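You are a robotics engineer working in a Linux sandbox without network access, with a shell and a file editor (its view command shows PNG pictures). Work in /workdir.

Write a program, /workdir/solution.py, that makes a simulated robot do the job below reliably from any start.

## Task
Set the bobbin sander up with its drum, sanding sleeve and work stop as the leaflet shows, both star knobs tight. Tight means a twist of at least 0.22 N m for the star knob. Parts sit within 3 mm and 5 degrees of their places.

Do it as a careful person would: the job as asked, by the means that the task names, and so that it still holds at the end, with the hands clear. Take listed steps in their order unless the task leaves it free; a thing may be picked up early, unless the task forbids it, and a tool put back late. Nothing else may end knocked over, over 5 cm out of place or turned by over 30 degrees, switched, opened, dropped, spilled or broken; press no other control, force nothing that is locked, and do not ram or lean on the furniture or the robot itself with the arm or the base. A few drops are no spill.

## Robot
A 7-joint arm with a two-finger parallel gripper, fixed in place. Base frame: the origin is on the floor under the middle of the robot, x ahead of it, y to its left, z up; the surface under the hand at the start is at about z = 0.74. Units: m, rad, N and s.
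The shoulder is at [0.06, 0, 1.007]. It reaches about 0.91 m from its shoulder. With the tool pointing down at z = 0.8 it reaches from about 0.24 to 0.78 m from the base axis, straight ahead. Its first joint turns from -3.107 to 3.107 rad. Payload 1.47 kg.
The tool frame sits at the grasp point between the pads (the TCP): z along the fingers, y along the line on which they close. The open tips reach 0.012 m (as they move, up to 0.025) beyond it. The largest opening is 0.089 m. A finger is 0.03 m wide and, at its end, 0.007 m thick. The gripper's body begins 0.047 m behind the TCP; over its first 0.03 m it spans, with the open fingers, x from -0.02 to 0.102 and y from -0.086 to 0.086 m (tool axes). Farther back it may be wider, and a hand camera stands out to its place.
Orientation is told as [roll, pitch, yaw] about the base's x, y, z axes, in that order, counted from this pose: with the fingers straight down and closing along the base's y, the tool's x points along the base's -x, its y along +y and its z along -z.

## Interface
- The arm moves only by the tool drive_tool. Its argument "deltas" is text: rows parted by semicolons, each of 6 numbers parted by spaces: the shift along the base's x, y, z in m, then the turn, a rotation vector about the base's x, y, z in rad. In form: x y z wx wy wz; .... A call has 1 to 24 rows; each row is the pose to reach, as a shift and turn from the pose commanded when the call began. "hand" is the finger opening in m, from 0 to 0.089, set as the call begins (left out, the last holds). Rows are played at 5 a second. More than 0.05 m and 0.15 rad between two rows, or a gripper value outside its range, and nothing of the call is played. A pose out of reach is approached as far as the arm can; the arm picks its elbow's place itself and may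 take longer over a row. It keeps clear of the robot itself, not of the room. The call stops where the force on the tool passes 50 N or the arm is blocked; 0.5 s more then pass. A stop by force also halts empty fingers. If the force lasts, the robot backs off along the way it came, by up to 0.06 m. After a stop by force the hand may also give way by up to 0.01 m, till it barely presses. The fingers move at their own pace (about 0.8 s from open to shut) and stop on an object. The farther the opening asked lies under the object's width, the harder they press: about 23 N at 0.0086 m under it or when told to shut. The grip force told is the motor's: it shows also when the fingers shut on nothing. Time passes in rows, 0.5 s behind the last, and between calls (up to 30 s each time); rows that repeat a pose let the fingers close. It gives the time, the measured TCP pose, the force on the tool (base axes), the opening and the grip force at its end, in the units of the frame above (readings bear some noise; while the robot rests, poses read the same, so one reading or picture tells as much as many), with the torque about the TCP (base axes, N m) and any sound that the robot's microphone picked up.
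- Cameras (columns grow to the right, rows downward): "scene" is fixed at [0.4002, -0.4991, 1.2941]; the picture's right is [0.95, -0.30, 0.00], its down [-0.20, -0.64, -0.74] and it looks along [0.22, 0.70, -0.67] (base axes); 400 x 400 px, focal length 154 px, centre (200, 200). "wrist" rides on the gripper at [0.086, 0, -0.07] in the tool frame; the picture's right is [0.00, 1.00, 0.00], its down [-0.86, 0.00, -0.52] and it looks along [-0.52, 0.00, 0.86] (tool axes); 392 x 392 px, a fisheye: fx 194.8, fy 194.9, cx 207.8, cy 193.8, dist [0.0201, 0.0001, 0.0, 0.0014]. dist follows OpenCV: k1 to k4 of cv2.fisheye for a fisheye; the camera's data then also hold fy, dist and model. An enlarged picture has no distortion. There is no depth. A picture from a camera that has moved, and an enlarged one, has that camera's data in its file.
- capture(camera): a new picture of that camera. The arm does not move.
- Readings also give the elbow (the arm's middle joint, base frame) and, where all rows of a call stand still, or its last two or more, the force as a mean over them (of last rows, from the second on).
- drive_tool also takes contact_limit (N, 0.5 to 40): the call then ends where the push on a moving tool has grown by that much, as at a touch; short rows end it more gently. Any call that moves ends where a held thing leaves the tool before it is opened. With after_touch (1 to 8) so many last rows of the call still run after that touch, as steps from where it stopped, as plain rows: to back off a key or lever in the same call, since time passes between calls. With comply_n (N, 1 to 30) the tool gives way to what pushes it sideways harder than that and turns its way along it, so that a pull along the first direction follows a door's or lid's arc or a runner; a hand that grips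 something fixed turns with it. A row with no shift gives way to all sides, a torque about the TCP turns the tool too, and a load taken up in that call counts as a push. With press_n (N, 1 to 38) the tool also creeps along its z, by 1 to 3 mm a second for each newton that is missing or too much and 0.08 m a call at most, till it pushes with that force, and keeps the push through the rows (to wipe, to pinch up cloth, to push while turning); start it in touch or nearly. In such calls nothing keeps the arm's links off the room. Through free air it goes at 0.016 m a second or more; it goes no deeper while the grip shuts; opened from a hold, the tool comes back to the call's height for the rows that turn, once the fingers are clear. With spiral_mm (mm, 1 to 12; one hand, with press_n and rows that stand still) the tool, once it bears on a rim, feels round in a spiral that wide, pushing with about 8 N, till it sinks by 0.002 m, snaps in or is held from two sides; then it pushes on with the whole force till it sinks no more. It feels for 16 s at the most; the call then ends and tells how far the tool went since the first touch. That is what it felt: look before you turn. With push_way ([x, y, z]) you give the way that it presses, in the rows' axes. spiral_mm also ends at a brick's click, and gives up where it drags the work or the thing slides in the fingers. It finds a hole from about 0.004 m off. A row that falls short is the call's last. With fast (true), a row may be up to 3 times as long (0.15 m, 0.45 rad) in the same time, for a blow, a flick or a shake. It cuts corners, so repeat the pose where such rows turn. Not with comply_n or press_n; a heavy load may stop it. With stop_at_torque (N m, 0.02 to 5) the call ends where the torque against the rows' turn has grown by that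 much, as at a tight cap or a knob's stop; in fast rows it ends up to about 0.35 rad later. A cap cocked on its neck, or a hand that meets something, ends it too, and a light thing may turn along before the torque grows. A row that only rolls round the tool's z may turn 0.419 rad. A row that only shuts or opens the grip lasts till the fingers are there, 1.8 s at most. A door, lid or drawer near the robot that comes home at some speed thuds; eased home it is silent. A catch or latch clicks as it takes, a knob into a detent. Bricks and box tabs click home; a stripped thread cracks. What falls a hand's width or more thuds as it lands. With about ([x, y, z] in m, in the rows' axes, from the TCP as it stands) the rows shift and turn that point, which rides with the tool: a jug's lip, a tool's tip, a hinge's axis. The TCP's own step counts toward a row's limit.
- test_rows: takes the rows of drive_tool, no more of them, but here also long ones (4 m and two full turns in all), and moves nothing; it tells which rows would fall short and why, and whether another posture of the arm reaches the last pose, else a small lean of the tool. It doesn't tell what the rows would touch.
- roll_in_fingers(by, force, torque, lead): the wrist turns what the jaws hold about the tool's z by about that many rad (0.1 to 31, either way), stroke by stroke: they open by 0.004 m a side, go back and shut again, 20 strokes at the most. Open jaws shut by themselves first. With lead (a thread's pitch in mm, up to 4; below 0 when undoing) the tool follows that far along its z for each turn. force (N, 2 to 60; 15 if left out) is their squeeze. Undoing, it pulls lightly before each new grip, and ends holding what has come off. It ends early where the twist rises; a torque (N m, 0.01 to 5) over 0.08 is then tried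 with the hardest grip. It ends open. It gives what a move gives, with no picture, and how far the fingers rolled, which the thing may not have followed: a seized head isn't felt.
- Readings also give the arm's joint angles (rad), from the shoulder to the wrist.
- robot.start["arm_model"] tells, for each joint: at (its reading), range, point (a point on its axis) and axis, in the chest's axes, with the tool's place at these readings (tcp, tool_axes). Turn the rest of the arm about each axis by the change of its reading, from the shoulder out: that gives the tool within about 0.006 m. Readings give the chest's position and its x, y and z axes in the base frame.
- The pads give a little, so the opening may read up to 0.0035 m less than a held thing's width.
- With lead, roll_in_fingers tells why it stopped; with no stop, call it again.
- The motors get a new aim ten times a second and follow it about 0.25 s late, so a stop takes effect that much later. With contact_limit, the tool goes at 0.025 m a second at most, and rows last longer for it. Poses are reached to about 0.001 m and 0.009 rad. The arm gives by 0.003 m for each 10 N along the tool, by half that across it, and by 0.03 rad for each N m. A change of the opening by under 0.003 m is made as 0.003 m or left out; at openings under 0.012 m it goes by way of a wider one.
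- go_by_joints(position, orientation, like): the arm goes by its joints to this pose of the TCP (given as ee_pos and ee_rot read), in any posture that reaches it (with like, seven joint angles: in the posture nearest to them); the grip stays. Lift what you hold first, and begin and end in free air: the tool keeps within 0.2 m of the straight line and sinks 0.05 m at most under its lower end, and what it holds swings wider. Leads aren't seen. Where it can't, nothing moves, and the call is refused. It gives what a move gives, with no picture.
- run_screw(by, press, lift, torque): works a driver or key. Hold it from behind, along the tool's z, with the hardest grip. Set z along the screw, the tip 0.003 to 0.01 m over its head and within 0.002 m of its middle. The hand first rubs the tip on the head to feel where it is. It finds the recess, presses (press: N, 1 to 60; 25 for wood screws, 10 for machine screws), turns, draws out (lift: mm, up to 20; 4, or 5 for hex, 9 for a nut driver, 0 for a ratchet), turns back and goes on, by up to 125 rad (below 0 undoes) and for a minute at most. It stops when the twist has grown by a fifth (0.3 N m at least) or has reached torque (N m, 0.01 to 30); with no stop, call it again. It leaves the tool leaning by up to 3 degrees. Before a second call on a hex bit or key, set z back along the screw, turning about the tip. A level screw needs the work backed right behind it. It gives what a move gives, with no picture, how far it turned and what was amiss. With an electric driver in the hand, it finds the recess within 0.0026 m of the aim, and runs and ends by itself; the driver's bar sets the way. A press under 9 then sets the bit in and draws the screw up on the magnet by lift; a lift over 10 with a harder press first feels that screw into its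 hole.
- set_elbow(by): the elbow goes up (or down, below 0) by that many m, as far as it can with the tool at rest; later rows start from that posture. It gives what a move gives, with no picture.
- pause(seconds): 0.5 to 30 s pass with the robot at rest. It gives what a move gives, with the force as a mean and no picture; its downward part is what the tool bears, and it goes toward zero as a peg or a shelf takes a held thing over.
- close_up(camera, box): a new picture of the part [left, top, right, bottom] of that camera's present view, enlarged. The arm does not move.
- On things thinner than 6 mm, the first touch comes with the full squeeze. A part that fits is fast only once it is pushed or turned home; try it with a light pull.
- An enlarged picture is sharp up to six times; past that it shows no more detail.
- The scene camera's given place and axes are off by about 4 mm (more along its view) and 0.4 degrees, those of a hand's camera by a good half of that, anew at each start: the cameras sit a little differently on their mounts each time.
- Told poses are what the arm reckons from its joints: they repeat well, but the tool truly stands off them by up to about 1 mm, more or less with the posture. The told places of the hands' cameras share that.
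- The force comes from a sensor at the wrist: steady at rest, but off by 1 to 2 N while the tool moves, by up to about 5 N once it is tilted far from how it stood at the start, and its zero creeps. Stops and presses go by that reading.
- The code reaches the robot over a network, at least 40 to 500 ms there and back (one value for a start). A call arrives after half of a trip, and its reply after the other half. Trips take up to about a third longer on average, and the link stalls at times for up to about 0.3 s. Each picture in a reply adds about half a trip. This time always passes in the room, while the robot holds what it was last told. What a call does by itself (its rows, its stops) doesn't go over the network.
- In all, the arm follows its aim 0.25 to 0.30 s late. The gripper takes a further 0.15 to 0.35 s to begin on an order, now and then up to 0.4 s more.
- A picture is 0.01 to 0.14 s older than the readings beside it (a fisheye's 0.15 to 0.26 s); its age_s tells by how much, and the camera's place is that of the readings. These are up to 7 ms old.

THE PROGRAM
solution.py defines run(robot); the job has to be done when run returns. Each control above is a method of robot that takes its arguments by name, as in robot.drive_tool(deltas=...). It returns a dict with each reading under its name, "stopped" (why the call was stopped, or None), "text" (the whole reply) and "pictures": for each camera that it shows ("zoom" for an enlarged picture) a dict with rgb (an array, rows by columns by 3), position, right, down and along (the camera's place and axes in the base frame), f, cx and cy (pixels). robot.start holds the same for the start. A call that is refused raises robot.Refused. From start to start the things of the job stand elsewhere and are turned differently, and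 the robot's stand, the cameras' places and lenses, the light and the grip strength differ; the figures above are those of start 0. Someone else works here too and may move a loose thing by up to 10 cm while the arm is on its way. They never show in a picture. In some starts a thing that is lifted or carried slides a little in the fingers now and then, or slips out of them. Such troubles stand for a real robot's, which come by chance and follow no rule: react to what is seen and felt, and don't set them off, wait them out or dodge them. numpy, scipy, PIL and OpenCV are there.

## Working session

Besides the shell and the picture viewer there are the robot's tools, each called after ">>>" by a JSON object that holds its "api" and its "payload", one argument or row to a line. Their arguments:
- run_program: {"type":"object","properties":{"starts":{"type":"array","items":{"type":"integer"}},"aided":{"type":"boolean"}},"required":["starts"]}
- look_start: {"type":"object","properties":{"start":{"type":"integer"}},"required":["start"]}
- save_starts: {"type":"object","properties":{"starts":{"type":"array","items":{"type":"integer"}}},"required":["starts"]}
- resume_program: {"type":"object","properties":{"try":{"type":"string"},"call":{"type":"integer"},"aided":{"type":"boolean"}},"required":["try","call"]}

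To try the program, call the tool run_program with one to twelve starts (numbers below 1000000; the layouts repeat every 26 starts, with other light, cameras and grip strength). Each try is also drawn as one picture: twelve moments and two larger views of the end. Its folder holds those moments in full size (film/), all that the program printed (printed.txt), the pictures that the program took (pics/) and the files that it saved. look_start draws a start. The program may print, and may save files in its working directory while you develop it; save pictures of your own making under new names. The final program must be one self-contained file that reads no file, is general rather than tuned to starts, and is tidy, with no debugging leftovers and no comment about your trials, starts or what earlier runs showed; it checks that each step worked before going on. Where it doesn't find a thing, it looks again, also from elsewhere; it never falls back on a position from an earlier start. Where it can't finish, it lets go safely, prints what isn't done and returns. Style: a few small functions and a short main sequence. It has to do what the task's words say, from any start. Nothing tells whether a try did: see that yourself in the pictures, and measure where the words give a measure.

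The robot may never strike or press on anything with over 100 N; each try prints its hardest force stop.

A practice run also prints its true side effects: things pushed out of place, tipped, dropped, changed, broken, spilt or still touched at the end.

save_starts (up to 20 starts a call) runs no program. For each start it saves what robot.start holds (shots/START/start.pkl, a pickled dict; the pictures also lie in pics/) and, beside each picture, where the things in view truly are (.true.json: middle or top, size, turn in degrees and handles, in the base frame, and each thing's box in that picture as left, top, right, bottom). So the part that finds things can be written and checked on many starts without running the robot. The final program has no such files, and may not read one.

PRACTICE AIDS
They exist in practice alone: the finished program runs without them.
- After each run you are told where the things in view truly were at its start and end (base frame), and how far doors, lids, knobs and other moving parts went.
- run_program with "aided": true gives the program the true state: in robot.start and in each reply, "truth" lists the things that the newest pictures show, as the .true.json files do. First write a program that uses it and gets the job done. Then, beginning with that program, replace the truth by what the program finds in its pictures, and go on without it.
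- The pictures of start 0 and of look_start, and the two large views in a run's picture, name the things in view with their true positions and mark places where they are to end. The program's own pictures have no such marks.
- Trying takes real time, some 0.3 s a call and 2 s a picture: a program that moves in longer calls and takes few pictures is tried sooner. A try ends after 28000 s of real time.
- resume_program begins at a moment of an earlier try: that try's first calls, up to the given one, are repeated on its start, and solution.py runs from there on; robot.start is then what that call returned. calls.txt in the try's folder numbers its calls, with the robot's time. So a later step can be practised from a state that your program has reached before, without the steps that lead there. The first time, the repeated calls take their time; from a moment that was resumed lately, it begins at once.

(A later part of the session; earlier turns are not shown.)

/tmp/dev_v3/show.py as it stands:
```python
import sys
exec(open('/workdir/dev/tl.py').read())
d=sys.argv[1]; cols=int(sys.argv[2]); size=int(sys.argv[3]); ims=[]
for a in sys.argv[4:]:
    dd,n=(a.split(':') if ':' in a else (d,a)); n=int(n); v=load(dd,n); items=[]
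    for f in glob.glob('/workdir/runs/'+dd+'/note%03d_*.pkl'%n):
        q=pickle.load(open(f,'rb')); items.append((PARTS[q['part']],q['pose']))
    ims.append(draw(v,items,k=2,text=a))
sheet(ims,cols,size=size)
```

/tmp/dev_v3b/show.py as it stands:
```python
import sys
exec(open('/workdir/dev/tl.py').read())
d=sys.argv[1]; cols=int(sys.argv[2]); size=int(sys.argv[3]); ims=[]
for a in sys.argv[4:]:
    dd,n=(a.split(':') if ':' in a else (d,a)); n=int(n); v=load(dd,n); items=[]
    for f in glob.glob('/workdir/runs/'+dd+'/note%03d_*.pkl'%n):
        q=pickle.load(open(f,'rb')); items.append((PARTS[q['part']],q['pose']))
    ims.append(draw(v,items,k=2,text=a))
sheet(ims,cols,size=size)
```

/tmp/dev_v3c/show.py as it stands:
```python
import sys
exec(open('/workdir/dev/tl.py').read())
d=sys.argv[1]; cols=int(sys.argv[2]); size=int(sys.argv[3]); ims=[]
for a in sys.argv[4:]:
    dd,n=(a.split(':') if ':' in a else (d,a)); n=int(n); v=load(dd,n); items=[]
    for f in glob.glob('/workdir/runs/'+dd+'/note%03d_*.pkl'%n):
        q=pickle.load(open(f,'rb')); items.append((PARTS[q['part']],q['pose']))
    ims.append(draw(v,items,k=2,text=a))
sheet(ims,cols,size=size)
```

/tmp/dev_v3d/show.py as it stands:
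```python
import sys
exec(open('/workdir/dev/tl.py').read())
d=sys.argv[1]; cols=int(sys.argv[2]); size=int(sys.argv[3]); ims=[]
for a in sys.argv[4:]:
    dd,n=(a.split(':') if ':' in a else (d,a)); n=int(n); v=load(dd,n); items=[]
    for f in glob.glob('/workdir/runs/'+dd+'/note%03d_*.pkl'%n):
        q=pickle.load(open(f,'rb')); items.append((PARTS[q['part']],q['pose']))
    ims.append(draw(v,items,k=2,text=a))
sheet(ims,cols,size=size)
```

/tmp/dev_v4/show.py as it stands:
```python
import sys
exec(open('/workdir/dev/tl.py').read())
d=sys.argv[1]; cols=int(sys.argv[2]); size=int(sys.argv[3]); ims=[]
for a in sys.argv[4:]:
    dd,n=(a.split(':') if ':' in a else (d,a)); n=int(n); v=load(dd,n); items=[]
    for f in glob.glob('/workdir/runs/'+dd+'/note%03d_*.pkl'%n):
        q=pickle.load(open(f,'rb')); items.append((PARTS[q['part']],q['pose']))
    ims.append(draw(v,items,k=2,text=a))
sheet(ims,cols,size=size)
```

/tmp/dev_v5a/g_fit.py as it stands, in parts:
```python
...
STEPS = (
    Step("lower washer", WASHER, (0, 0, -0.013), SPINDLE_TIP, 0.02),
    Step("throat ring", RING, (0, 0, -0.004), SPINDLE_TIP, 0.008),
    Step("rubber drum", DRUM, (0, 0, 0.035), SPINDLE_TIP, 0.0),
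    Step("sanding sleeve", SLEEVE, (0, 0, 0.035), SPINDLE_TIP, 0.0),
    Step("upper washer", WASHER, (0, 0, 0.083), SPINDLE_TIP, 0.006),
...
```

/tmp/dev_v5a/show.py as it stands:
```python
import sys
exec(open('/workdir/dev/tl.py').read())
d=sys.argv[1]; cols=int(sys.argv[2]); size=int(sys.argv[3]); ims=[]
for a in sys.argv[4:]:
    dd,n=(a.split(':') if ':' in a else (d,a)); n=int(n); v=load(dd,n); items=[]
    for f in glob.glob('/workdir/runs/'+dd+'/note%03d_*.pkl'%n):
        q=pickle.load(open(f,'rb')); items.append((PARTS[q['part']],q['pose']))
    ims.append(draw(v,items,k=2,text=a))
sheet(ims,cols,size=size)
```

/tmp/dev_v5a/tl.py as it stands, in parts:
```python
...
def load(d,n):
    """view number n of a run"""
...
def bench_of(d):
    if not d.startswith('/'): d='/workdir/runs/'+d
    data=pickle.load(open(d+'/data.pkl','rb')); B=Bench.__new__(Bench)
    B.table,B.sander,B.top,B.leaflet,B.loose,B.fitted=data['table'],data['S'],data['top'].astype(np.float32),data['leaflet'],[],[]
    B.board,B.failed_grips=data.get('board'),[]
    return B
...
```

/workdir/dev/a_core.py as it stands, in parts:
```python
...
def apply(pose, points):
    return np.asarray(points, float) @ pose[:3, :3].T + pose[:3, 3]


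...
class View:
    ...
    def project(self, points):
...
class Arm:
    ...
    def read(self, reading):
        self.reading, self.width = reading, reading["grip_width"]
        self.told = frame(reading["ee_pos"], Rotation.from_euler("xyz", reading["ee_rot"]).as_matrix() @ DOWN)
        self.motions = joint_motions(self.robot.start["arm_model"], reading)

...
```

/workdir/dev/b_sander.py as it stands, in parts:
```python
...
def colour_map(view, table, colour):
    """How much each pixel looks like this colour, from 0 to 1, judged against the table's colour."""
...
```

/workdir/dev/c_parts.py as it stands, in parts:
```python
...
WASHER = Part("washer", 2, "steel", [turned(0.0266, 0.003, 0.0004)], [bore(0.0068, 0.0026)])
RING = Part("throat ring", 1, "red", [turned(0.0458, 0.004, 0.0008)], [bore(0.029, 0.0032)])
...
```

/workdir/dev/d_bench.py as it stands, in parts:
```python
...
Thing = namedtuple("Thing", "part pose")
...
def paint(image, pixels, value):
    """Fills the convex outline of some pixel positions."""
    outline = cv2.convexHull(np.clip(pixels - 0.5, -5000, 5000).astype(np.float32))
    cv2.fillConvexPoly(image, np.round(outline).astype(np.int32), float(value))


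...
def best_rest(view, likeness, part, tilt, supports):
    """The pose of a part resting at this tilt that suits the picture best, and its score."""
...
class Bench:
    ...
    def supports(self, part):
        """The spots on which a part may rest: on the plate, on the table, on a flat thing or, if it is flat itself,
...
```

```bash
cd /workdir; grep -v -E '^\s+#' runs/067_start114/log.txt | awk '/STEP throat/,0' | grep -v -E 'spot (work|sand|rubber|star|washer)' | cut -c1-200 | head -60; grep -n -E 'TROUBLE|held|between|close|unseen' runs/067_start114/log.txt | cut -c1-170 | sed -n 1,60p
```

```text
STEP throat ring
    hold throat ring 0.0 [ 0.6841  1.4864  0.7901  0.7825  0.7999 -0.    ] (0.034,) 0.142
    spot throat ring [0.1422 0.7095 0.7671] 1.0 0.9 0.88
    close throat ring @83 [0.1428 0.7097 0.766 ] q=0.92 tilt=[0. 0.] | true [0.143, 0.71, 0.766] tilt 0 yaw -39.0 err=[-0.2 -0.3  0. ]
    hold throat ring 0.0 [ 0.7066  1.4022  0.7929 -0.0062  0.7996 -0.0004] (0.034,) 0.163
    between throat ring @90 [0.1428 0.7093 0.766 ] q=0.93 tilt=[0. 0.] | true [0.143, 0.71, 0.766] tilt 0 yaw -39.0 err=[-0.2 -0.7  0. ]
    held throat ring @98 [0.3879 0.5433 0.8886] q=0.97 tilt=[-2.5 -2.2] off=[ 2.8 -1.1 -2.1] rot=[-1.4 -3.1 -0. ] | true [0.388, 0.543, 0.888] tilt 4 yaw -58.0 err=[-0.1  0.3  0.6]
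    line_up 3.67 0.058 [ 0.1095 -0.5453  0.4182]
    held throat ring @103 [0.3848 0.5411 0.8797] q=0.99 tilt=[-1.  -0.7] off=[-0.4  0.   0.4] rot=[-0.4 -0.7 -0. ] | true [0.385, 0.541, 0.879] tilt 1 yaw -58.0 err=[-0.2  0.1  0.7]
    line_up 0.39 0.022 [ 0.1492 -0.6842  0.2593]
    held throat ring @108 [0.3846 0.5409 0.8787] q=0.99 tilt=[-0.2 -0.2] off=[ 0.4 -0.  -0.6] rot=[-0.2 -0.2  0. ] | true [0.385, 0.541, 0.878] tilt 1 yaw -58.0 err=[-0.4 -0.1  0.7]
    line_up 0.49 0.006 [ 0.1673 -0.5829  0.2933]
TROUBLE the throat ring slipped out of the fingers
    NOTE throat ring [0.373, 0.558, 0.77] tilt 0
    NOTE drum washer [0.386, 0.541, 0.753] tilt 0
    NOTE throat ring [0.373, 0.558, 0.77] tilt 0
    NOTE drum washer [0.386, 0.541, 0.753] tilt 0
    check throat ring @119 [0.3849 0.5412 0.762 ] q=0.48 tilt=[0.1 0. ] off=[-0.1 -0.1 -0. ] rot=[ 0.   0.1 -0. ] | true [0.373, 0.558, 0.77] tilt 0 yaw -69.0 err=[ 11.9 -16.8  -8. ]
    colour 0.32
    tilted [0.0006 0.0008 0.0061] [ 0.8005 -2.2956] 0.5043284296989441
    check throat ring @124 [0.3849 0.5418 0.7625] q=0.44 tilt=[ 0.1 -0. ] off=[-0.   0.2  0.4] rot=[ 0.1  0.  -0. ] | true [0.373, 0.558, 0.77] tilt 0 yaw -69.0 err=[ 11.9 -16.2  -7.5]
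    colour 0.33
    tilted [-0.0001  0.0011  0.0057] [ 1.4495 -2.1351] 0.5054023265838623
TROUBLE no throat ring is seen
    check throat ring @154 [0.3849 0.5413 0.7619] q=0.49 tilt=[0.1 0. ] off=[-0.2 -0.1 -0. ] rot=[ 0.   0.1 -0. ] | true [0.373, 0.558, 0.77] tilt 0 yaw -69.0 err=[ 11.9 -16.7  -8.1]
    colour 0.31
    tilted [0.0005 0.0007 0.006 ] [ 0.9564 -2.4522] 0.49134528636932373
    check throat ring @159 [0.3849 0.5417 0.7628] q=0.42 tilt=[ 0.1 -0. ] off=[0.1 0.2 0.5] rot=[ 0.  0. -0.] | true [0.373, 0.558, 0.77] tilt 0 yaw -69.0 err=[ 11.9 -16.3  -7.2]
    colour 0.33
    tilted [-0.      0.0012  0.006 ] [ 1.0542 -2.2347] 0.493670254945755
TROUBLE no throat ring is seen
    check throat ring @192 [0.3851 0.5415 0.7619] q=0.48 tilt=[0.1 0. ] off=[-0.2 -0.1 -0. ] rot=[ 0.   0.1 -0. ] | true [0.373, 0.558, 0.77] tilt 0 yaw -69.0 err=[ 12.1 -16.5  -8.1]
    colour 0.32
    tilted [0.0006 0.0007 0.0059] [ 0.1059 -2.4072] 0.5007609724998474
    check throat ring @196 [0.3851 0.5415 0.7626] q=0.43 tilt=[ 0.1 -0. ] off=[-0.   0.2  0.4] rot=[ 0.1  0.  -0. ] | true [0.373, 0.558, 0.77] tilt 0 yaw -69.0 err=[ 12.1 -16.5  -7.4]
    colour 0.33
    tilted [0.0001 0.0011 0.0057] [ 1.5321 -1.963 ] 0.48912668228149414
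TROUBLE no throat ring is seen
    check throat ring @227 [0.385  0.5412 0.7621] q=0.48 tilt=[0.1 0.1] off=[-0.1 -0.3  0.2] rot=[ 0.   0.1 -0. ] | true [0.373, 0.558, 0.77] tilt 0 yaw -69.0 err=[ 12.  -16.8  -7.9]
    colour 0.32
    tilted [0.0007 0.0006 0.006 ] [ 0.3503 -2.1757] 0.5085061192512512
    check throat ring @231 [0.3848 0.5418 0.7625] q=0.43 tilt=[ 0.1 -0. ] off=[-0.   0.3  0.3] rot=[ 0.1  0.  -0. ] | true [0.373, 0.558, 0.77] tilt 0 yaw -69.0 err=[ 11.8 -16.2  -7.5]
    colour 0.33
    tilted [-0.0002  0.0013  0.0058] [ 1.0516 -2.3744] 0.5057340264320374
TROUBLE no throat ring is seen
    check throat ring @262 [0.3851 0.5414 0.7623] q=0.47 tilt=[0.1 0. ] off=[-0.1 -0.   0.1] rot=[ 0.   0.1 -0. ] | true [0.373, 0.558, 0.77] tilt 0 yaw -69.0 err=[ 12.1 -16.6  -7.7]
    colour 0.31
    tilted [0.0006 0.0008 0.006 ] [ 0.5334 -2.3512] 0.49171721935272217
    check throat ring @266 [0.3847 0.5417 0.7627] q=0.42 tilt=[ 0.1 -0. ] off=[-0.2  0.3  0.6] rot=[ 0.1  0.  -0. ] | true [0.373, 0.558, 0.77] tilt 0 yaw -69.0 err=[ 11.7 -16.3  -7.3]
    colour 0.33
    tilted [-0.0002  0.0011  0.006 ] [ 1.1317 -2.1397] 0.4946434795856476
TROUBLE no throat ring is seen
    check throat ring @295 [0.385  0.5414 0.7623] q=0.47 tilt=[0.1 0.1] off=[ 0.1 -0.2  0.1] rot=[ 0.   0.1 -0. ] | true [0.373, 0.558, 0.77] tilt 0 yaw -69.0 err=[ 12.  -16.6  -7.7]
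    colour 0.31
    tilted [0.0008 0.0009 0.0063] [ 1.1159 -2.6067] 0.5143263936042786
    check throat ring @300 [0.385  0.5418 0.7626] q=0.44 tilt=[ 0.1 -0. ] off=[-0.1  0.2  0.4] rot=[ 0.1  0.  -0. ] | true [0.373, 0.558, 0.77] tilt 0 yaw -69.0 err=[ 12.  -16.2  -7.4]
    colour 0.33
    tilted [-0.0001  0.001   0.0055] [ 1.2819 -1.8945] 0.49774107336997986
TROUBLE no throat ring is seen
    check throat ring @332 [0.3848 0.5413 0.7619] q=0.48 tilt=[0.1 0. ] off=[-0.2 -0.1 -0.2] rot=[ 0.   0.1 -0. ] | true [0.373, 0.558, 0.77] tilt 0 yaw -69.0 err=[ 11.8 -16.7  -8.1]
77:  #43 close_up
78:    close washer @43 [0.1165 0.6068 0.765 ] q=0.85 tilt=[ 0. -0.] | true [0.117, 0.607, 0.765] tilt 0 yaw -39.0 err=[-0.5 -0.2  0. ]
87:  #51 close_up
88:    between washer @51 [0.1164 0.6065 0.765 ] q=0.89 tilt=[-0.  0.] | true [0.117, 0.607, 0.765] tilt 0 yaw -39.0 err=[-0.6 -0.5  0. ]
97:  #60 close_up
98:    held washer @60 [0.3859 0.5406 0.8903] q=0.85 tilt=[-0.4  0.2] off=[ 0.  -0.6  0.2] rot=[-0.1 -0.1 -0. ] | true [0.386, 0.541, 0.89] tilt 0 yaw -114.0 err=[-0.1 -0
104:  #65 close_up
105:    held washer @65 [0.385  0.5412 0.8785] q=0.85 tilt=[ 0.1 -0.5] off=[-0.3  0.1  0.2] rot=[ 0.  -0.2  0. ] | true [0.385, 0.541, 0.878] tilt 0 yaw -114.0 err=[-0.  
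120:  #77 close_up
136:  #83 close_up
137:    close throat ring @83 [0.1428 0.7097 0.766 ] q=0.92 tilt=[0. 0.] | true [0.143, 0.71, 0.766] tilt 0 yaw -39.0 err=[-0.2 -0.3  0. ]
145:  #90 close_up
146:    between throat ring @90 [0.1428 0.7093 0.766 ] q=0.93 tilt=[0. 0.] | true [0.143, 0.71, 0.766] tilt 0 yaw -39.0 err=[-0.2 -0.7  0. ]
154:  #98 close_up
155:    held throat ring @98 [0.3879 0.5433 0.8886] q=0.97 tilt=[-2.5 -2.2] off=[ 2.8 -1.1 -2.1] rot=[-1.4 -3.1 -0. ] | true [0.388, 0.543, 0.888] tilt 4 yaw -58.0 err=[-
161:  #103 close_up
162:    held throat ring @103 [0.3848 0.5411 0.8797] q=0.99 tilt=[-1.  -0.7] off=[-0.4  0.   0.4] rot=[-0.4 -0.7 -0. ] | true [0.385, 0.541, 0.879] tilt 1 yaw -58.0 err=[
168:  #108 close_up
169:    held throat ring @108 [0.3846 0.5409 0.8787] q=0.99 tilt=[-0.2 -0.2] off=[ 0.4 -0.  -0.6] rot=[-0.2 -0.2  0. ] | true [0.385, 0.541, 0.878] tilt 1 yaw -58.0 err=[
171:  #109 drive {'contact_limit': 4, 'n': 10} t=220.7 p=[0.4169, 0.5183, 0.8757] r=[-0.044, 0.735, -2.035] F=[-0.5, -0.3, 0.1] T=[0.03, 0.03, -0.04] w=0.0061 g=0.0 J=[0.
172:TROUBLE the throat ring slipped out of the fingers
186:  #119 close_up
195:  #124 close_up
250:TROUBLE no throat ring is seen
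259:  #154 close_up
268:  #159 close_up
321:TROUBLE no throat ring is seen
331:  #192 close_up
339:  #196 close_up
395:TROUBLE no throat ring is seen
405:  #227 close_up
413:  #231 close_up
466:TROUBLE no throat ring is seen
475:  #262 close_up
483:  #266 close_up
533:TROUBLE no throat ring is seen
543:  #295 close_up
552:  #300 close_up
606:TROUBLE no throat ring is seen
616:  #332 close_up
624:  #336 close_up
687:  #364 close_up
688:    unseen throat ring @364 [0.3723 0.5578 0.77  ] q=0.84 tilt=[-0. -0.] | true [0.373, 0.558, 0.77] tilt 0 yaw -69.0 err=[-0.7 -0.2  0. ]
694:  #369 close_up
695:    between throat ring @369 [0.3722 0.5577 0.77  ] q=0.83 tilt=[ 0. -0.] | true [0.373, 0.558, 0.77] tilt 0 yaw -69.0 err=[-0.8 -0.3  0. ]
699:  #373 drive {'contact_limit': 10, 'n': 20} t=827.1 p=[0.3603, 0.5932, 0.8913] r=[0.005, 0.799, -2.962] F=[-0.1, 0.2, -0.4] T=[0.01, -0.01, -0.05] w=0.0072 g=0.1 J=[0
700:TROUBLE the throat ring slipped out of the fingers
715:  #384 close_up
723:  #388 close_up
779:TROUBLE no throat ring is seen
789:  #420 close_up
797:  #424 close_up
848:TROUBLE no throat ring is seen
858:  #454 close_up
866:  #458 close_up
920:TROUBLE no throat ring is seen
929:  #489 close_up
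937:  #493 close_up
991:TROUBLE no throat ring is seen
1001:  #525 close_up
```

```bash
cd /workdir; sed -n '196,250p;684,704p' runs/067_start114/log.txt | grep -v pause | cut -c1-200; ls runs/067_start114/pic1[2-4]*.pkl | xargs -n1 basename | tr '\n' ' '; python3 dev/show.py 067_start114 4 400 118 119 123 128 133 137 363 369
```

```text
    check throat ring @124 [0.3849 0.5418 0.7625] q=0.44 tilt=[ 0.1 -0. ] off=[-0.   0.2  0.4] rot=[ 0.1  0.  -0. ] | true [0.373, 0.558, 0.77] tilt 0 yaw -69.0 err=[ 11.9 -16.2  -7.5]
    colour 0.33
    tilted [-0.0001  0.0011  0.0057] [ 1.4495 -2.1351] 0.5054023265838623
  #125 drive {'hand': 0.089, 'n': 20} t=244.2 p=[0.4544, 0.2667, 1.0487] r=[0.0, 0.409, -2.49] F=[-0.2, 0.2, -0.2] T=[-0.02, 0.01, -0.03] w=0.0889 g=0.0 J=[0.7, -0.3, -0.1, 2.3, -0.0, 0.8, -0.1] 
  #126 drive {'hand': 0.089, 'n': 3} t=245.5 p=[0.4528, 0.2405, 1.0598] r=[0.0, 0.45, -2.593] F=[-0.3, -0.5, 0.0] T=[0.07, 0.0, 0.01] w=0.0889 g=0.1 J=[0.6, -0.4, -0.1, 2.3, -0.0, 0.8, 0.0] 
  #128 capture
    spot sanding sleeve [0.6306 0.4148 0.7848] 1.0 0.79 0.99
    spot rubber drum [0.3209 0.198  0.785 ] 1.0 0.75 0.92
    spot rubber drum [0.2791 0.1743 0.764 ] 0.0 0.63 0.3
    spot star knob [0.7579 0.4617 0.7535] 1.0 0.95 1.0
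    spot star knob [0.4625 0.2383 0.7535] 1.0 0.94 1.0
    spot washer [0.36   0.6827 0.769 ] 1.0 0.54 0.27
    spot washer [0.2932 0.6158 0.769 ] 1.0 0.51 0.23
  #129 drive {'hand': 0.089, 'n': 20} t=254.4 p=[0.1938, 0.4394, 1.0604] r=[0.002, 0.447, -1.867] F=[-0.3, 0.1, 0.3] T=[-0.03, 0.02, -0.02] w=0.0889 g=0.0 J=[1.0, -0.4, 0.2, 2.3, 0.1, 0.8, -0.1] 
  #130 drive {'hand': 0.089, 'n': 4} t=255.8 p=[0.1432, 0.4525, 1.0603] r=[-0.002, 0.452, -1.752] F=[0.2, -0.3, 0.0] T=[0.04, 0.08, 0.0] w=0.0889 g=0.1 J=[1.1, -0.4, 0.3, 2.3, 0.2, 0.8, -0.1] 
  #132 capture
    spot work stop [0.2434 0.347  0.751 ] 1.0 0.51 0.25
    spot star knob [0.4626 0.2379 0.7535] 1.0 0.96 1.0
    spot washer [0.0414 0.6709 0.7471] 1.0 0.6 0.67
  #133 drive {'hand': 0.089, 'n': 12} t=269.6 p=[0.2978, 0.394, 1.0606] r=[0.0, 0.449, -2.11] F=[-0.6, -0.1, 0.3] T=[-0.01, -0.01, -0.04] w=0.0889 g=0.0 J=[0.9, -0.4, 0.1, 2.3, 0.1, 0.8, -0.1] 
  #136 capture
    spot work stop [0.2617 0.3347 0.751 ] 1.0 0.81 0.81
    spot work stop [0.2619 0.34   0.759 ] -0.0 0.53 0.4
    spot sanding sleeve [0.6308 0.4141 0.7848] 1.0 0.83 0.98
    spot rubber drum [0.3217 0.1968 0.785 ] 1.0 0.84 1.0
    spot star knob [0.4623 0.2384 0.7535] 1.0 0.98 1.0
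    spot star knob [0.759  0.4615 0.7535] 1.0 0.97 1.0
    spot washer [0.0311 0.6747 0.7448] 1.0 0.64 0.79
  #137 drive {'hand': 0.089, 'n': 20} t=278.0 p=[0.501, 0.1312, 1.0599] r=[-0.006, 0.448, -2.852] F=[-0.6, 0.1, 0.2] T=[-0.01, -0.03, -0.03] w=0.0889 g=0.1 J=[0.5, -0.4, -0.2, 2.3, -0.1, 0.8, 0.1] 
  #138 drive {'hand': 0.089, 'n': 3} t=279.2 p=[0.5104, 0.0952, 1.0607] r=[0.003, 0.454, -2.936] F=[-0.6, -0.2, 0.3] T=[0.03, -0.02, 0.0] w=0.0889 g=0.1 J=[0.4, -0.4, -0.2, 2.3, -0.1, 0.8, 0.1] 
  #141 capture
    spot sanding sleeve [0.6307 0.4149 0.7848] 1.0 0.85 0.98
    spot rubber drum [0.3216 0.1984 0.785 ] 1.0 0.69 1.0
    spot rubber drum [0.3012 0.2048 0.764 ] -0.0 0.56 0.56
    spot star knob [0.7584 0.4612 0.7535] 1.0 0.99 1.0
    spot star knob [0.4628 0.2383 0.7535] 1.0 0.98 1.0
    spot washer [0.4275 0.3924 0.769 ] 1.0 0.54 0.28
    spot washer [0.5358 0.5067 0.769 ] 1.0 0.51 0.3
    spot washer [0.3776 0.4353 0.769 ] 1.0 0.5 0.36
  #142 drive {'hand': 0.089, 'n': 20} t=288.7 p=[0.3286, 0.3729, 1.0599] r=[0.004, 0.452, -2.194] F=[-0.3, -0.1, 0.3] T=[0.0, 0.02, -0.02] w=0.0889 g=0.1 J=[0.8, -0.4, 0.1, 2.3, 0.1, 0.8, -0.0] 
  #143 drive {'hand': 0.089, 'n': 18} t=293.0 p=[0.0452, 0.4592, 1.0609] r=[0.004, 0.447, -1.538] F=[-0.2, -0.1, 0.2] T=[0.0, 0.02, -0.01] w=0.0889 g=0.1 J=[1.2, -0.4, 0.3, 2.3, 0.2, 0.8, -0.2] 
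  #145 capture
    spot star knob [0.4582 0.2417 0.7536] 1.0 0.86 0.44
    spot star knob [0.4289 0.5343 0.7795] 1.0 0.51 0.45
    spot washer [0.3638 0.4324 0.769 ] 1.0 0.58 0.45
    spot washer [0.4075 0.4006 0.769 ] 1.0 0.56 0.45
    spot washer [0.0472 0.662  0.7647] 1.0 0.54 0.79
TROUBLE no throat ring is seen
    spot rubber drum [0.3883 0.5269 0.79  ] 0.0 0.51 0.26
    spot star knob [0.3749 0.6752 0.7815] 0.45 0.5 0.34
    spot washer [0.3752 0.4308 0.769 ] 1.0 0.53 0.2
  #364 close_up
    unseen throat ring @364 [0.3723 0.5578 0.77  ] q=0.84 tilt=[-0. -0.] | true [0.373, 0.558, 0.77] tilt 0 yaw -69.0 err=[-0.7 -0.2  0. ]
    hold throat ring 0.0 [ 0.6647  1.104   0.7969 -0.93    0.8003 -0.0008] (0.034,) 0.143
  #365 drive {'hand': 0.034, 'n': 6} t=812.4 p=[0.3602, 0.5927, 0.8877] r=[0.004, 0.799, -2.962] F=[-0.2, 0.4, -0.2] T=[-0.02, 0.01, -0.08] w=0.0334 g=0.1 J=[1.1, 0.6, 0.3, 1.7, -1.2, 0.9, 1.9] mean f
  #366 drive {'contact_limit': 4, 'n': 4} t=816.7 p=[0.3595, 0.5933, 0.7971] r=[-0.007, 0.803, -2.971] F=[0.1, 0.5, -0.2] T=[-0.02, 0.04, -0.08] w=0.0334 g=0.1 J=[1.1, 0.7, 0.2, 1.7, -1.3, 0.8, 2.1] 
  #368 capture
  #369 close_up
    between throat ring @369 [0.3722 0.5577 0.77  ] q=0.83 tilt=[ 0. -0.] | true [0.373, 0.558, 0.77] tilt 0 yaw -69.0 err=[-0.8 -0.3  0. ]
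  #370 drive {'contact_limit': 4, 'n': 1} t=819.2 p=[0.3607, 0.5931, 0.7971] r=[-0.007, 0.801, -2.97] F=[-0.2, 0.3, -0.1] T=[-0.01, 0.02, -0.07] w=0.0334 g=0.0 J=[1.1, 0.7, 0.2, 1.7, -1.3, 0.8, 2.1] 
  #371 drive {'hand': 0.0065, 'n': 6} t=821.6 p=[0.3607, 0.5931, 0.7969] r=[0.005, 0.799, -2.962] F=[-0.1, 0.5, -0.1] T=[-0.02, 0.03, -0.09] w=0.016 g=21.9 J=[1.1, 0.7, 0.2, 1.7, -1.3, 0.8, 2.1] mean 
  #372 drive {'n': 3} t=822.9 p=[0.3603, 0.5926, 0.8113] r=[0.003, 0.799, -2.962] F=[-0.3, 0.3, -0.7] T=[0.0, -0.02, -0.07] w=0.016 g=22.0 J=[1.1, 0.7, 0.2, 1.7, -1.3, 0.8, 2.0] 
  #373 drive {'contact_limit': 10, 'n': 20} t=827.1 p=[0.3603, 0.5932, 0.8913] r=[0.005, 0.799, -2.962] F=[-0.1, 0.2, -0.4] T=[0.01, -0.01, -0.05] w=0.0072 g=0.1 J=[0.9, 0.6, 0.5, 1.7, -1.3, 1.0, 1.9]
TROUBLE the throat ring slipped out of the fingers
  #375 capture
  #377 capture
pic123.pkl pic124.pkl pic128.pkl pic132.pkl pic136.pkl pic141.pkl pic145.pkl pic147.pkl pic149.pkl Traceback (most recent call last):
  File "/workdir/dev/show.py", line 5, in <module>
    dd,n=(a.split(':') if ':' in a else (d,a)); n=int(n); v=load(dd,n); items=[]
                                                            ~~~~^^^^^^
  File "<string>", line 50, in load
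FileNotFoundError: [Errno 2] No such file or directory: '/workdir/runs/067_start114/pic133.pkl'
```

View /tmp/a.png

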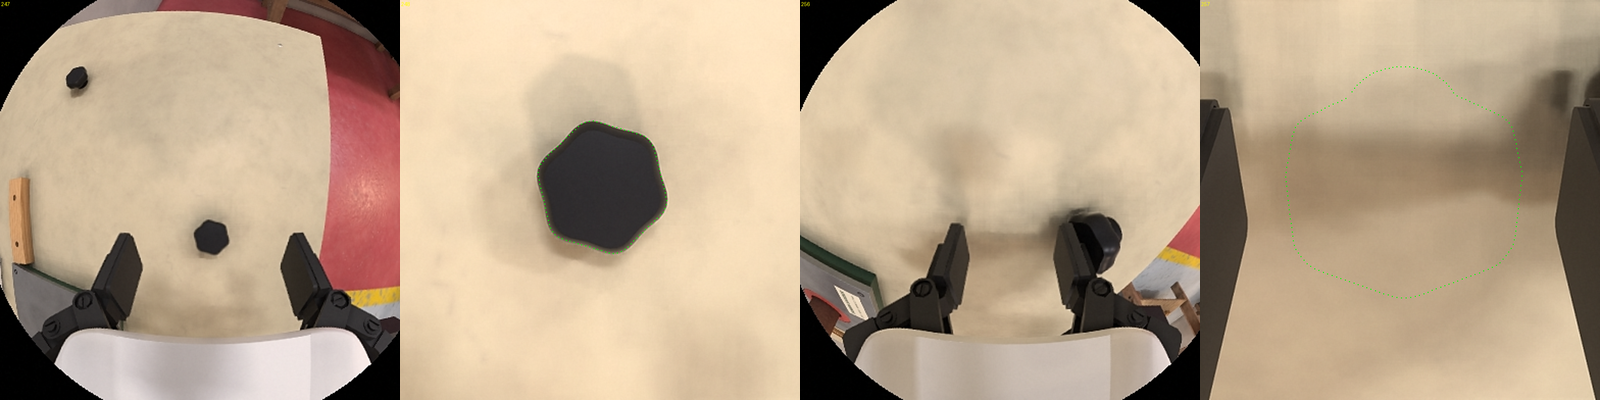

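```bash
cd /workdir; python3 dev/show.py 067_start114 4 400 118 119 123 128 136 363 368 369; cat > /tmp/v9.py <<'E'
exec(open('/workdir/dev/tl.py').read())
def L(*a): print(*a)
d='067_start114'; B=bench_of(d); B.fitted=[Thing(WASHER,B.sander@STEPS[0].seat)]
for n in (118,123,128,132,136,141,145):
    v=load(d,n); lk=colour_map(v,B.table,'red'); free=np.ones(lk.shape,np.float32)
    print(n,'no mask',best_rest(v,lk,RING,0,B.supports(RING))[1],end=' ')
    paint(free,v.project(apply(B.fitted[0].pose,WASHER.points)),0)
    print('masked',best_rest(v,lk*free,RING,0,B.supports(RING))[1])
E
python3 /tmp/v9.py
```

```text
118 no mask 0.0 masked 0.0
123 no mask 0.0 masked 0.0
128 no mask 0.0 masked 0.0
132 no mask 0.0 masked 0.0
136 no mask 0.9091909770133467 masked 0.0
141 no mask 0.0 masked 0.0
145 no mask 0.0 masked 0.0
```

View /tmp/a.png

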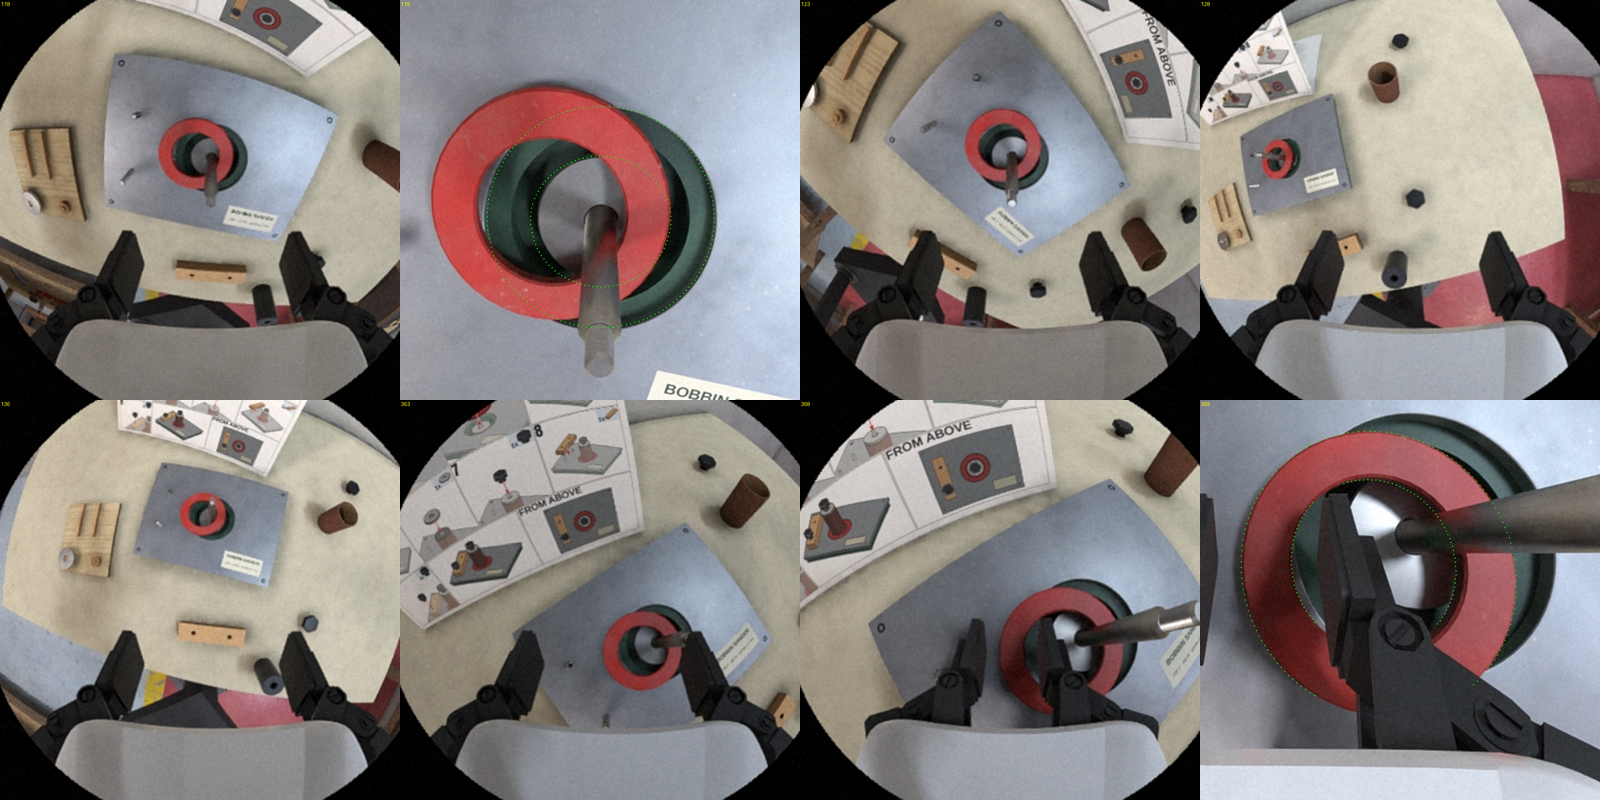

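```bash
cd /workdir; grep -E 'TROUBLE|NOTE drum washer|^    (held|between|close|unseen|guess|fall) washer|STEP|drag' runs/067_start111/log.txt | cut -c1-175 | awk 'NR<=42 || (NR>=0 && /STEP/)'; echo ...; grep -E 'TROUBLE|^    (held|between|close|unseen|guess|fall) washer|STEP|drag' runs/067_start111/log.txt | cut -c1-175 | grep -B14 'STEP spindle'
```

```text
STEP lower washer
    close washer @43 [0.6118 0.3235 0.765 ] q=0.81 tilt=[-0. -0.] | true [0.614, 0.323, 0.765] tilt 0 yaw -65.0 err=[-2.2  0.5  0. ]
    between washer @49 [0.6124 0.3235 0.765 ] q=0.81 tilt=[-0. -0.] | true [0.614, 0.323, 0.765] tilt 0 yaw -65.0 err=[-1.6  0.5  0. ]
TROUBLE the washer slipped out of the fingers
    NOTE drum washer [0.601, 0.243, 0.769] tilt 0
    NOTE drum washer [0.601, 0.243, 0.769] tilt 0
    unseen washer @73 [0.5993 0.2442 0.769 ] q=0.55 tilt=[ 0. -0.] | true [0.601, 0.243, 0.769] tilt 0 yaw -77.0 err=[-1.7  1.2  0. ]
    close washer @78 [0.5757 0.4032 0.765 ] q=0.80 tilt=[-0.  0.] | true [0.577, 0.403, 0.765] tilt 0 yaw -65.0 err=[-1.3  0.2  0. ]
    between washer @86 [0.5749 0.4031 0.765 ] q=0.93 tilt=[0. 0.] | true [0.577, 0.403, 0.765] tilt 0 yaw -65.0 err=[-2.1  0.1  0. ]
    held washer @95 [0.5536 0.1124 0.8907] q=0.78 tilt=[-0.6 -0.1] off=[-0.1  0.6  0.6] rot=[ 0.1 -0.4  0. ] | true [0.556, 0.111, 0.891] tilt 0 yaw -105.0 err=[-2.4  1.4 -0.3
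    held washer @99 [0.5536 0.1118 0.877 ] q=0.86 tilt=[-0.5  0.3] off=[ 0.  -0.3  0.1] rot=[ 0.  -0.5 -0. ] | true [0.556, 0.111, 0.877] tilt 1 yaw -106.0 err=[-2.4  0.8 -0. 
STEP throat ring
STEP rubber drum
    guess washer @170 [ 0.6381 -0.0124  0.769 ] q=0.18 tilt=[ 0. -0.] | true [0.555, 0.11, 0.753] tilt 0 yaw -99.0 err=[  83.1 -122.4   16. ]
STEP sanding sleeve
STEP upper washer
    unseen washer @240 [0.5991 0.2437 0.769 ] q=0.52 tilt=[ 0. -0.] | true [0.601, 0.243, 0.769] tilt 0 yaw -77.0 err=[-1.9  0.7  0. ]
    guess washer @248 [0.5979 0.2451 0.769 ] q=0.61 tilt=[-0.  0.] | true [0.601, 0.243, 0.769] tilt 0 yaw -77.0 err=[-3.1  2.1  0. ]
    guess washer @249 [ 0.9979 -0.3241  0.743 ] q=0.04 tilt=[ 0. -0.] | true [0.601, 0.243, 0.769] tilt 0 yaw -77.0 err=[ 396.9 -567.1  -26. ]
    guess washer @250 [ 0.4703 -0.0082  0.769 ] q=0.23 tilt=[-0. -0.] | true [0.601, 0.243, 0.769] tilt 0 yaw -77.0 err=[-130.7 -251.2    0. ]
    guess washer @255 [ 0.477  -0.0034  0.769 ] q=0.30 tilt=[-0.  0.] | true [0.601, 0.243, 0.769] tilt 0 yaw -77.0 err=[-124.  -246.4    0. ]
    guess washer @264 [0.462  0.0051 0.8078] q=0.75 tilt=[-15.6  13.9] | true [0.601, 0.243, 0.769] tilt 0 yaw -77.0 err=[-139.  -237.9   38.8]
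    unseen washer @269 [ 0.4704 -0.0026  0.7784] q=0.10 tilt=[-16.2  13.2] | true [0.601, 0.243, 0.769] tilt 0 yaw -77.0 err=[-130.6 -245.6    9.4]
    unseen washer @281 [0.599 0.245 0.769] q=0.55 tilt=[ 0. -0.] | true [0.601, 0.243, 0.769] tilt 0 yaw -77.0 err=[-2.  2.  0.]
    guess washer @287 [0.5964 0.2361 0.7784] q=0.80 tilt=[-2.1  6.7] | true [0.601, 0.243, 0.769] tilt 0 yaw -77.0 err=[-4.6 -6.9  9.4]
    unseen washer @293 [0.5959 0.2351 0.7722] q=0.03 tilt=[-2.1  6.7] | true [0.601, 0.243, 0.769] tilt 0 yaw -77.0 err=[-5.1 -7.9  3.2]
    unseen washer @303 [0.5992 0.2447 0.769 ] q=0.51 tilt=[ 0. -0.] | true [0.601, 0.243, 0.769] tilt 0 yaw -77.0 err=[-1.8  1.7  0. ]
    guess washer @309 [0.5981 0.2443 0.769 ] q=0.64 tilt=[-0. -0.] | true [0.601, 0.243, 0.769] tilt 0 yaw -77.0 err=[-2.9  1.3  0. ]
    guess washer @310 [ 1.0025 -0.3346  0.743 ] q=0.03 tilt=[0. 0.] | true [0.601, 0.243, 0.769] tilt 0 yaw -77.0 err=[ 401.5 -577.6  -26. ]
    guess washer @311 [ 0.4687 -0.0077  0.769 ] q=0.22 tilt=[0. 0.] | true [0.601, 0.243, 0.769] tilt 0 yaw -77.0 err=[-132.3 -250.7    0. ]
    guess washer @317 [ 0.4772 -0.0038  0.769 ] q=0.33 tilt=[0. 0.] | true [0.601, 0.243, 0.769] tilt 0 yaw -77.0 err=[-123.8 -246.8    0. ]
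    guess washer @321 [0.5983 0.2446 0.769 ] q=0.66 tilt=[-0.  0.] | true [0.601, 0.243, 0.769] tilt 0 yaw -77.0 err=[-2.7  1.6  0. ]
    guess washer @327 [0.468  0.0434 0.769 ] q=0.54 tilt=[-0. -0.] | true [0.601, 0.243, 0.769] tilt 0 yaw -77.0 err=[-133.  -199.6    0. ]
    guess washer @328 [ 0.4879 -0.023   0.769 ] q=0.15 tilt=[0. 0.] | true [0.601, 0.243, 0.769] tilt 0 yaw -77.0 err=[-113.1 -266.     0. ]
    guess washer @335 [ 0.6318 -0.0003  0.769 ] q=0.23 tilt=[-0. -0.] | true [0.601, 0.243, 0.769] tilt 0 yaw -77.0 err=[  30.8 -243.3    0. ]
    guess washer @336 [0.6856 0.78   0.743 ] q=0.08 tilt=[-0.  0.] | true [0.601, 0.243, 0.769] tilt 0 yaw -77.0 err=[ 84.6 537.  -26. ]
    guess washer @337 [0.4664 0.0195 0.769 ] q=0.45 tilt=[-0. -0.] | true [0.601, 0.243, 0.769] tilt 0 yaw -77.0 err=[-134.6 -223.5    0. ]
    fall washer @342 [0.6012 0.2447 0.7824] q=0.46 tilt=[29.8 -5.3] | true [0.601, 0.243, 0.769] tilt 0 yaw -77.0 err=[ 0.2  1.7 13.4]
TROUBLE no washer is seen
    NOTE drum washer [0.601, 0.243, 0.769] tilt 0
    NOTE drum washer [0.601, 0.243, 0.769] tilt 0
    unseen washer @359 [0.5989 0.2448 0.769 ] q=0.54 tilt=[-0. -0.] | true [0.601, 0.243, 0.769] tilt 0 yaw -77.0 err=[-2.1  1.8  0. ]
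STEP spindle's star knob
STEP work stop
STEP stud's star knob
...
    unseen washer @1077 [0.5991 0.2446 0.769 ] q=0.54 tilt=[ 0. -0.] | true [0.601, 0.243, 0.769] tilt 0 yaw -77.0 err=[-1.9  1.6  0. ]
    unseen washer @1088 [0.599  0.2444 0.769 ] q=0.57 tilt=[ 0. -0.] | true [0.601, 0.243, 0.769] tilt 0 yaw -77.0 err=[-2.   1.4  0. ]
    guess washer @1093 [0.5986 0.2487 0.7675] q=0.78 tilt=[-0.5  4.2] | true [0.601, 0.243, 0.769] tilt 0 yaw -77.0 err=[-2.4  5.7 -1.5]
    unseen washer @1098 [0.5989 0.2448 0.7709] q=0.65 tilt=[-0.5  4.2] | true [0.601, 0.243, 0.769] tilt 0 yaw -77.0 err=[-2.1  1.8  1.9]
    unseen washer @1109 [0.5991 0.2447 0.769 ] q=0.58 tilt=[ 0. -0.] | true [0.601, 0.243, 0.769] tilt 0 yaw -77.0 err=[-1.9  1.7  0. ]
    unseen washer @1119 [0.5991 0.2449 0.769 ] q=0.53 tilt=[-0. -0.] | true [0.601, 0.243, 0.769] tilt 0 yaw -77.0 err=[-1.9  1.9  0. ]
    unseen washer @1128 [0.5991 0.2449 0.769 ] q=0.56 tilt=[-0. -0.] | true [0.601, 0.243, 0.769] tilt 0 yaw -77.0 err=[-1.9  1.9  0. ]
TROUBLE the washer is not seen clearly
    unseen washer @1146 [0.599  0.2448 0.769 ] q=0.54 tilt=[ 0. -0.] | true [0.601, 0.243, 0.769] tilt 0 yaw -77.0 err=[-2.   1.8  0. ]
    guess washer @1151 [0.5984 0.2457 0.7707] q=0.74 tilt=[2.1 4.8] | true [0.601, 0.243, 0.769] tilt 0 yaw -77.0 err=[-2.6  2.7  1.7]
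    close washer @1156 [0.5991 0.2436 0.769 ] q=0.79 tilt=[-0.  0.] | true [0.601, 0.243, 0.769] tilt 0 yaw -77.0 err=[-1.9  0.6  0. ]
    between washer @1164 [0.5996 0.2438 0.769 ] q=0.71 tilt=[-0. -0.] | true [0.601, 0.243, 0.769] tilt 0 yaw -77.0 err=[-1.4  0.8  0. ]
    held washer @1173 [0.5529 0.1124 0.8904] q=0.78 tilt=[-0.1 -0. ] off=[0.1 0.4 0.6] rot=[-0.1 -0.2 -0. ] | true [0.555, 0.112, 0.891] tilt 1 yaw 22.0 err=[-2.1  0.4 -0.6]
    held washer @1177 [0.553  0.1109 0.8773] q=0.84 tilt=[-0.   0.1] off=[ 0.   0.1 -0.1] rot=[-0.1  0.1  0. ] | true [0.555, 0.11, 0.878] tilt 1 yaw 22.0 err=[-2.   0.9 -0.7]
STEP spindle's star knob
```

```bash
cd /workdir; python3 dev/show.py 067_start111 4 400 72 73 240 248 342 1098 1156 1164
```

```text
(no output)
```

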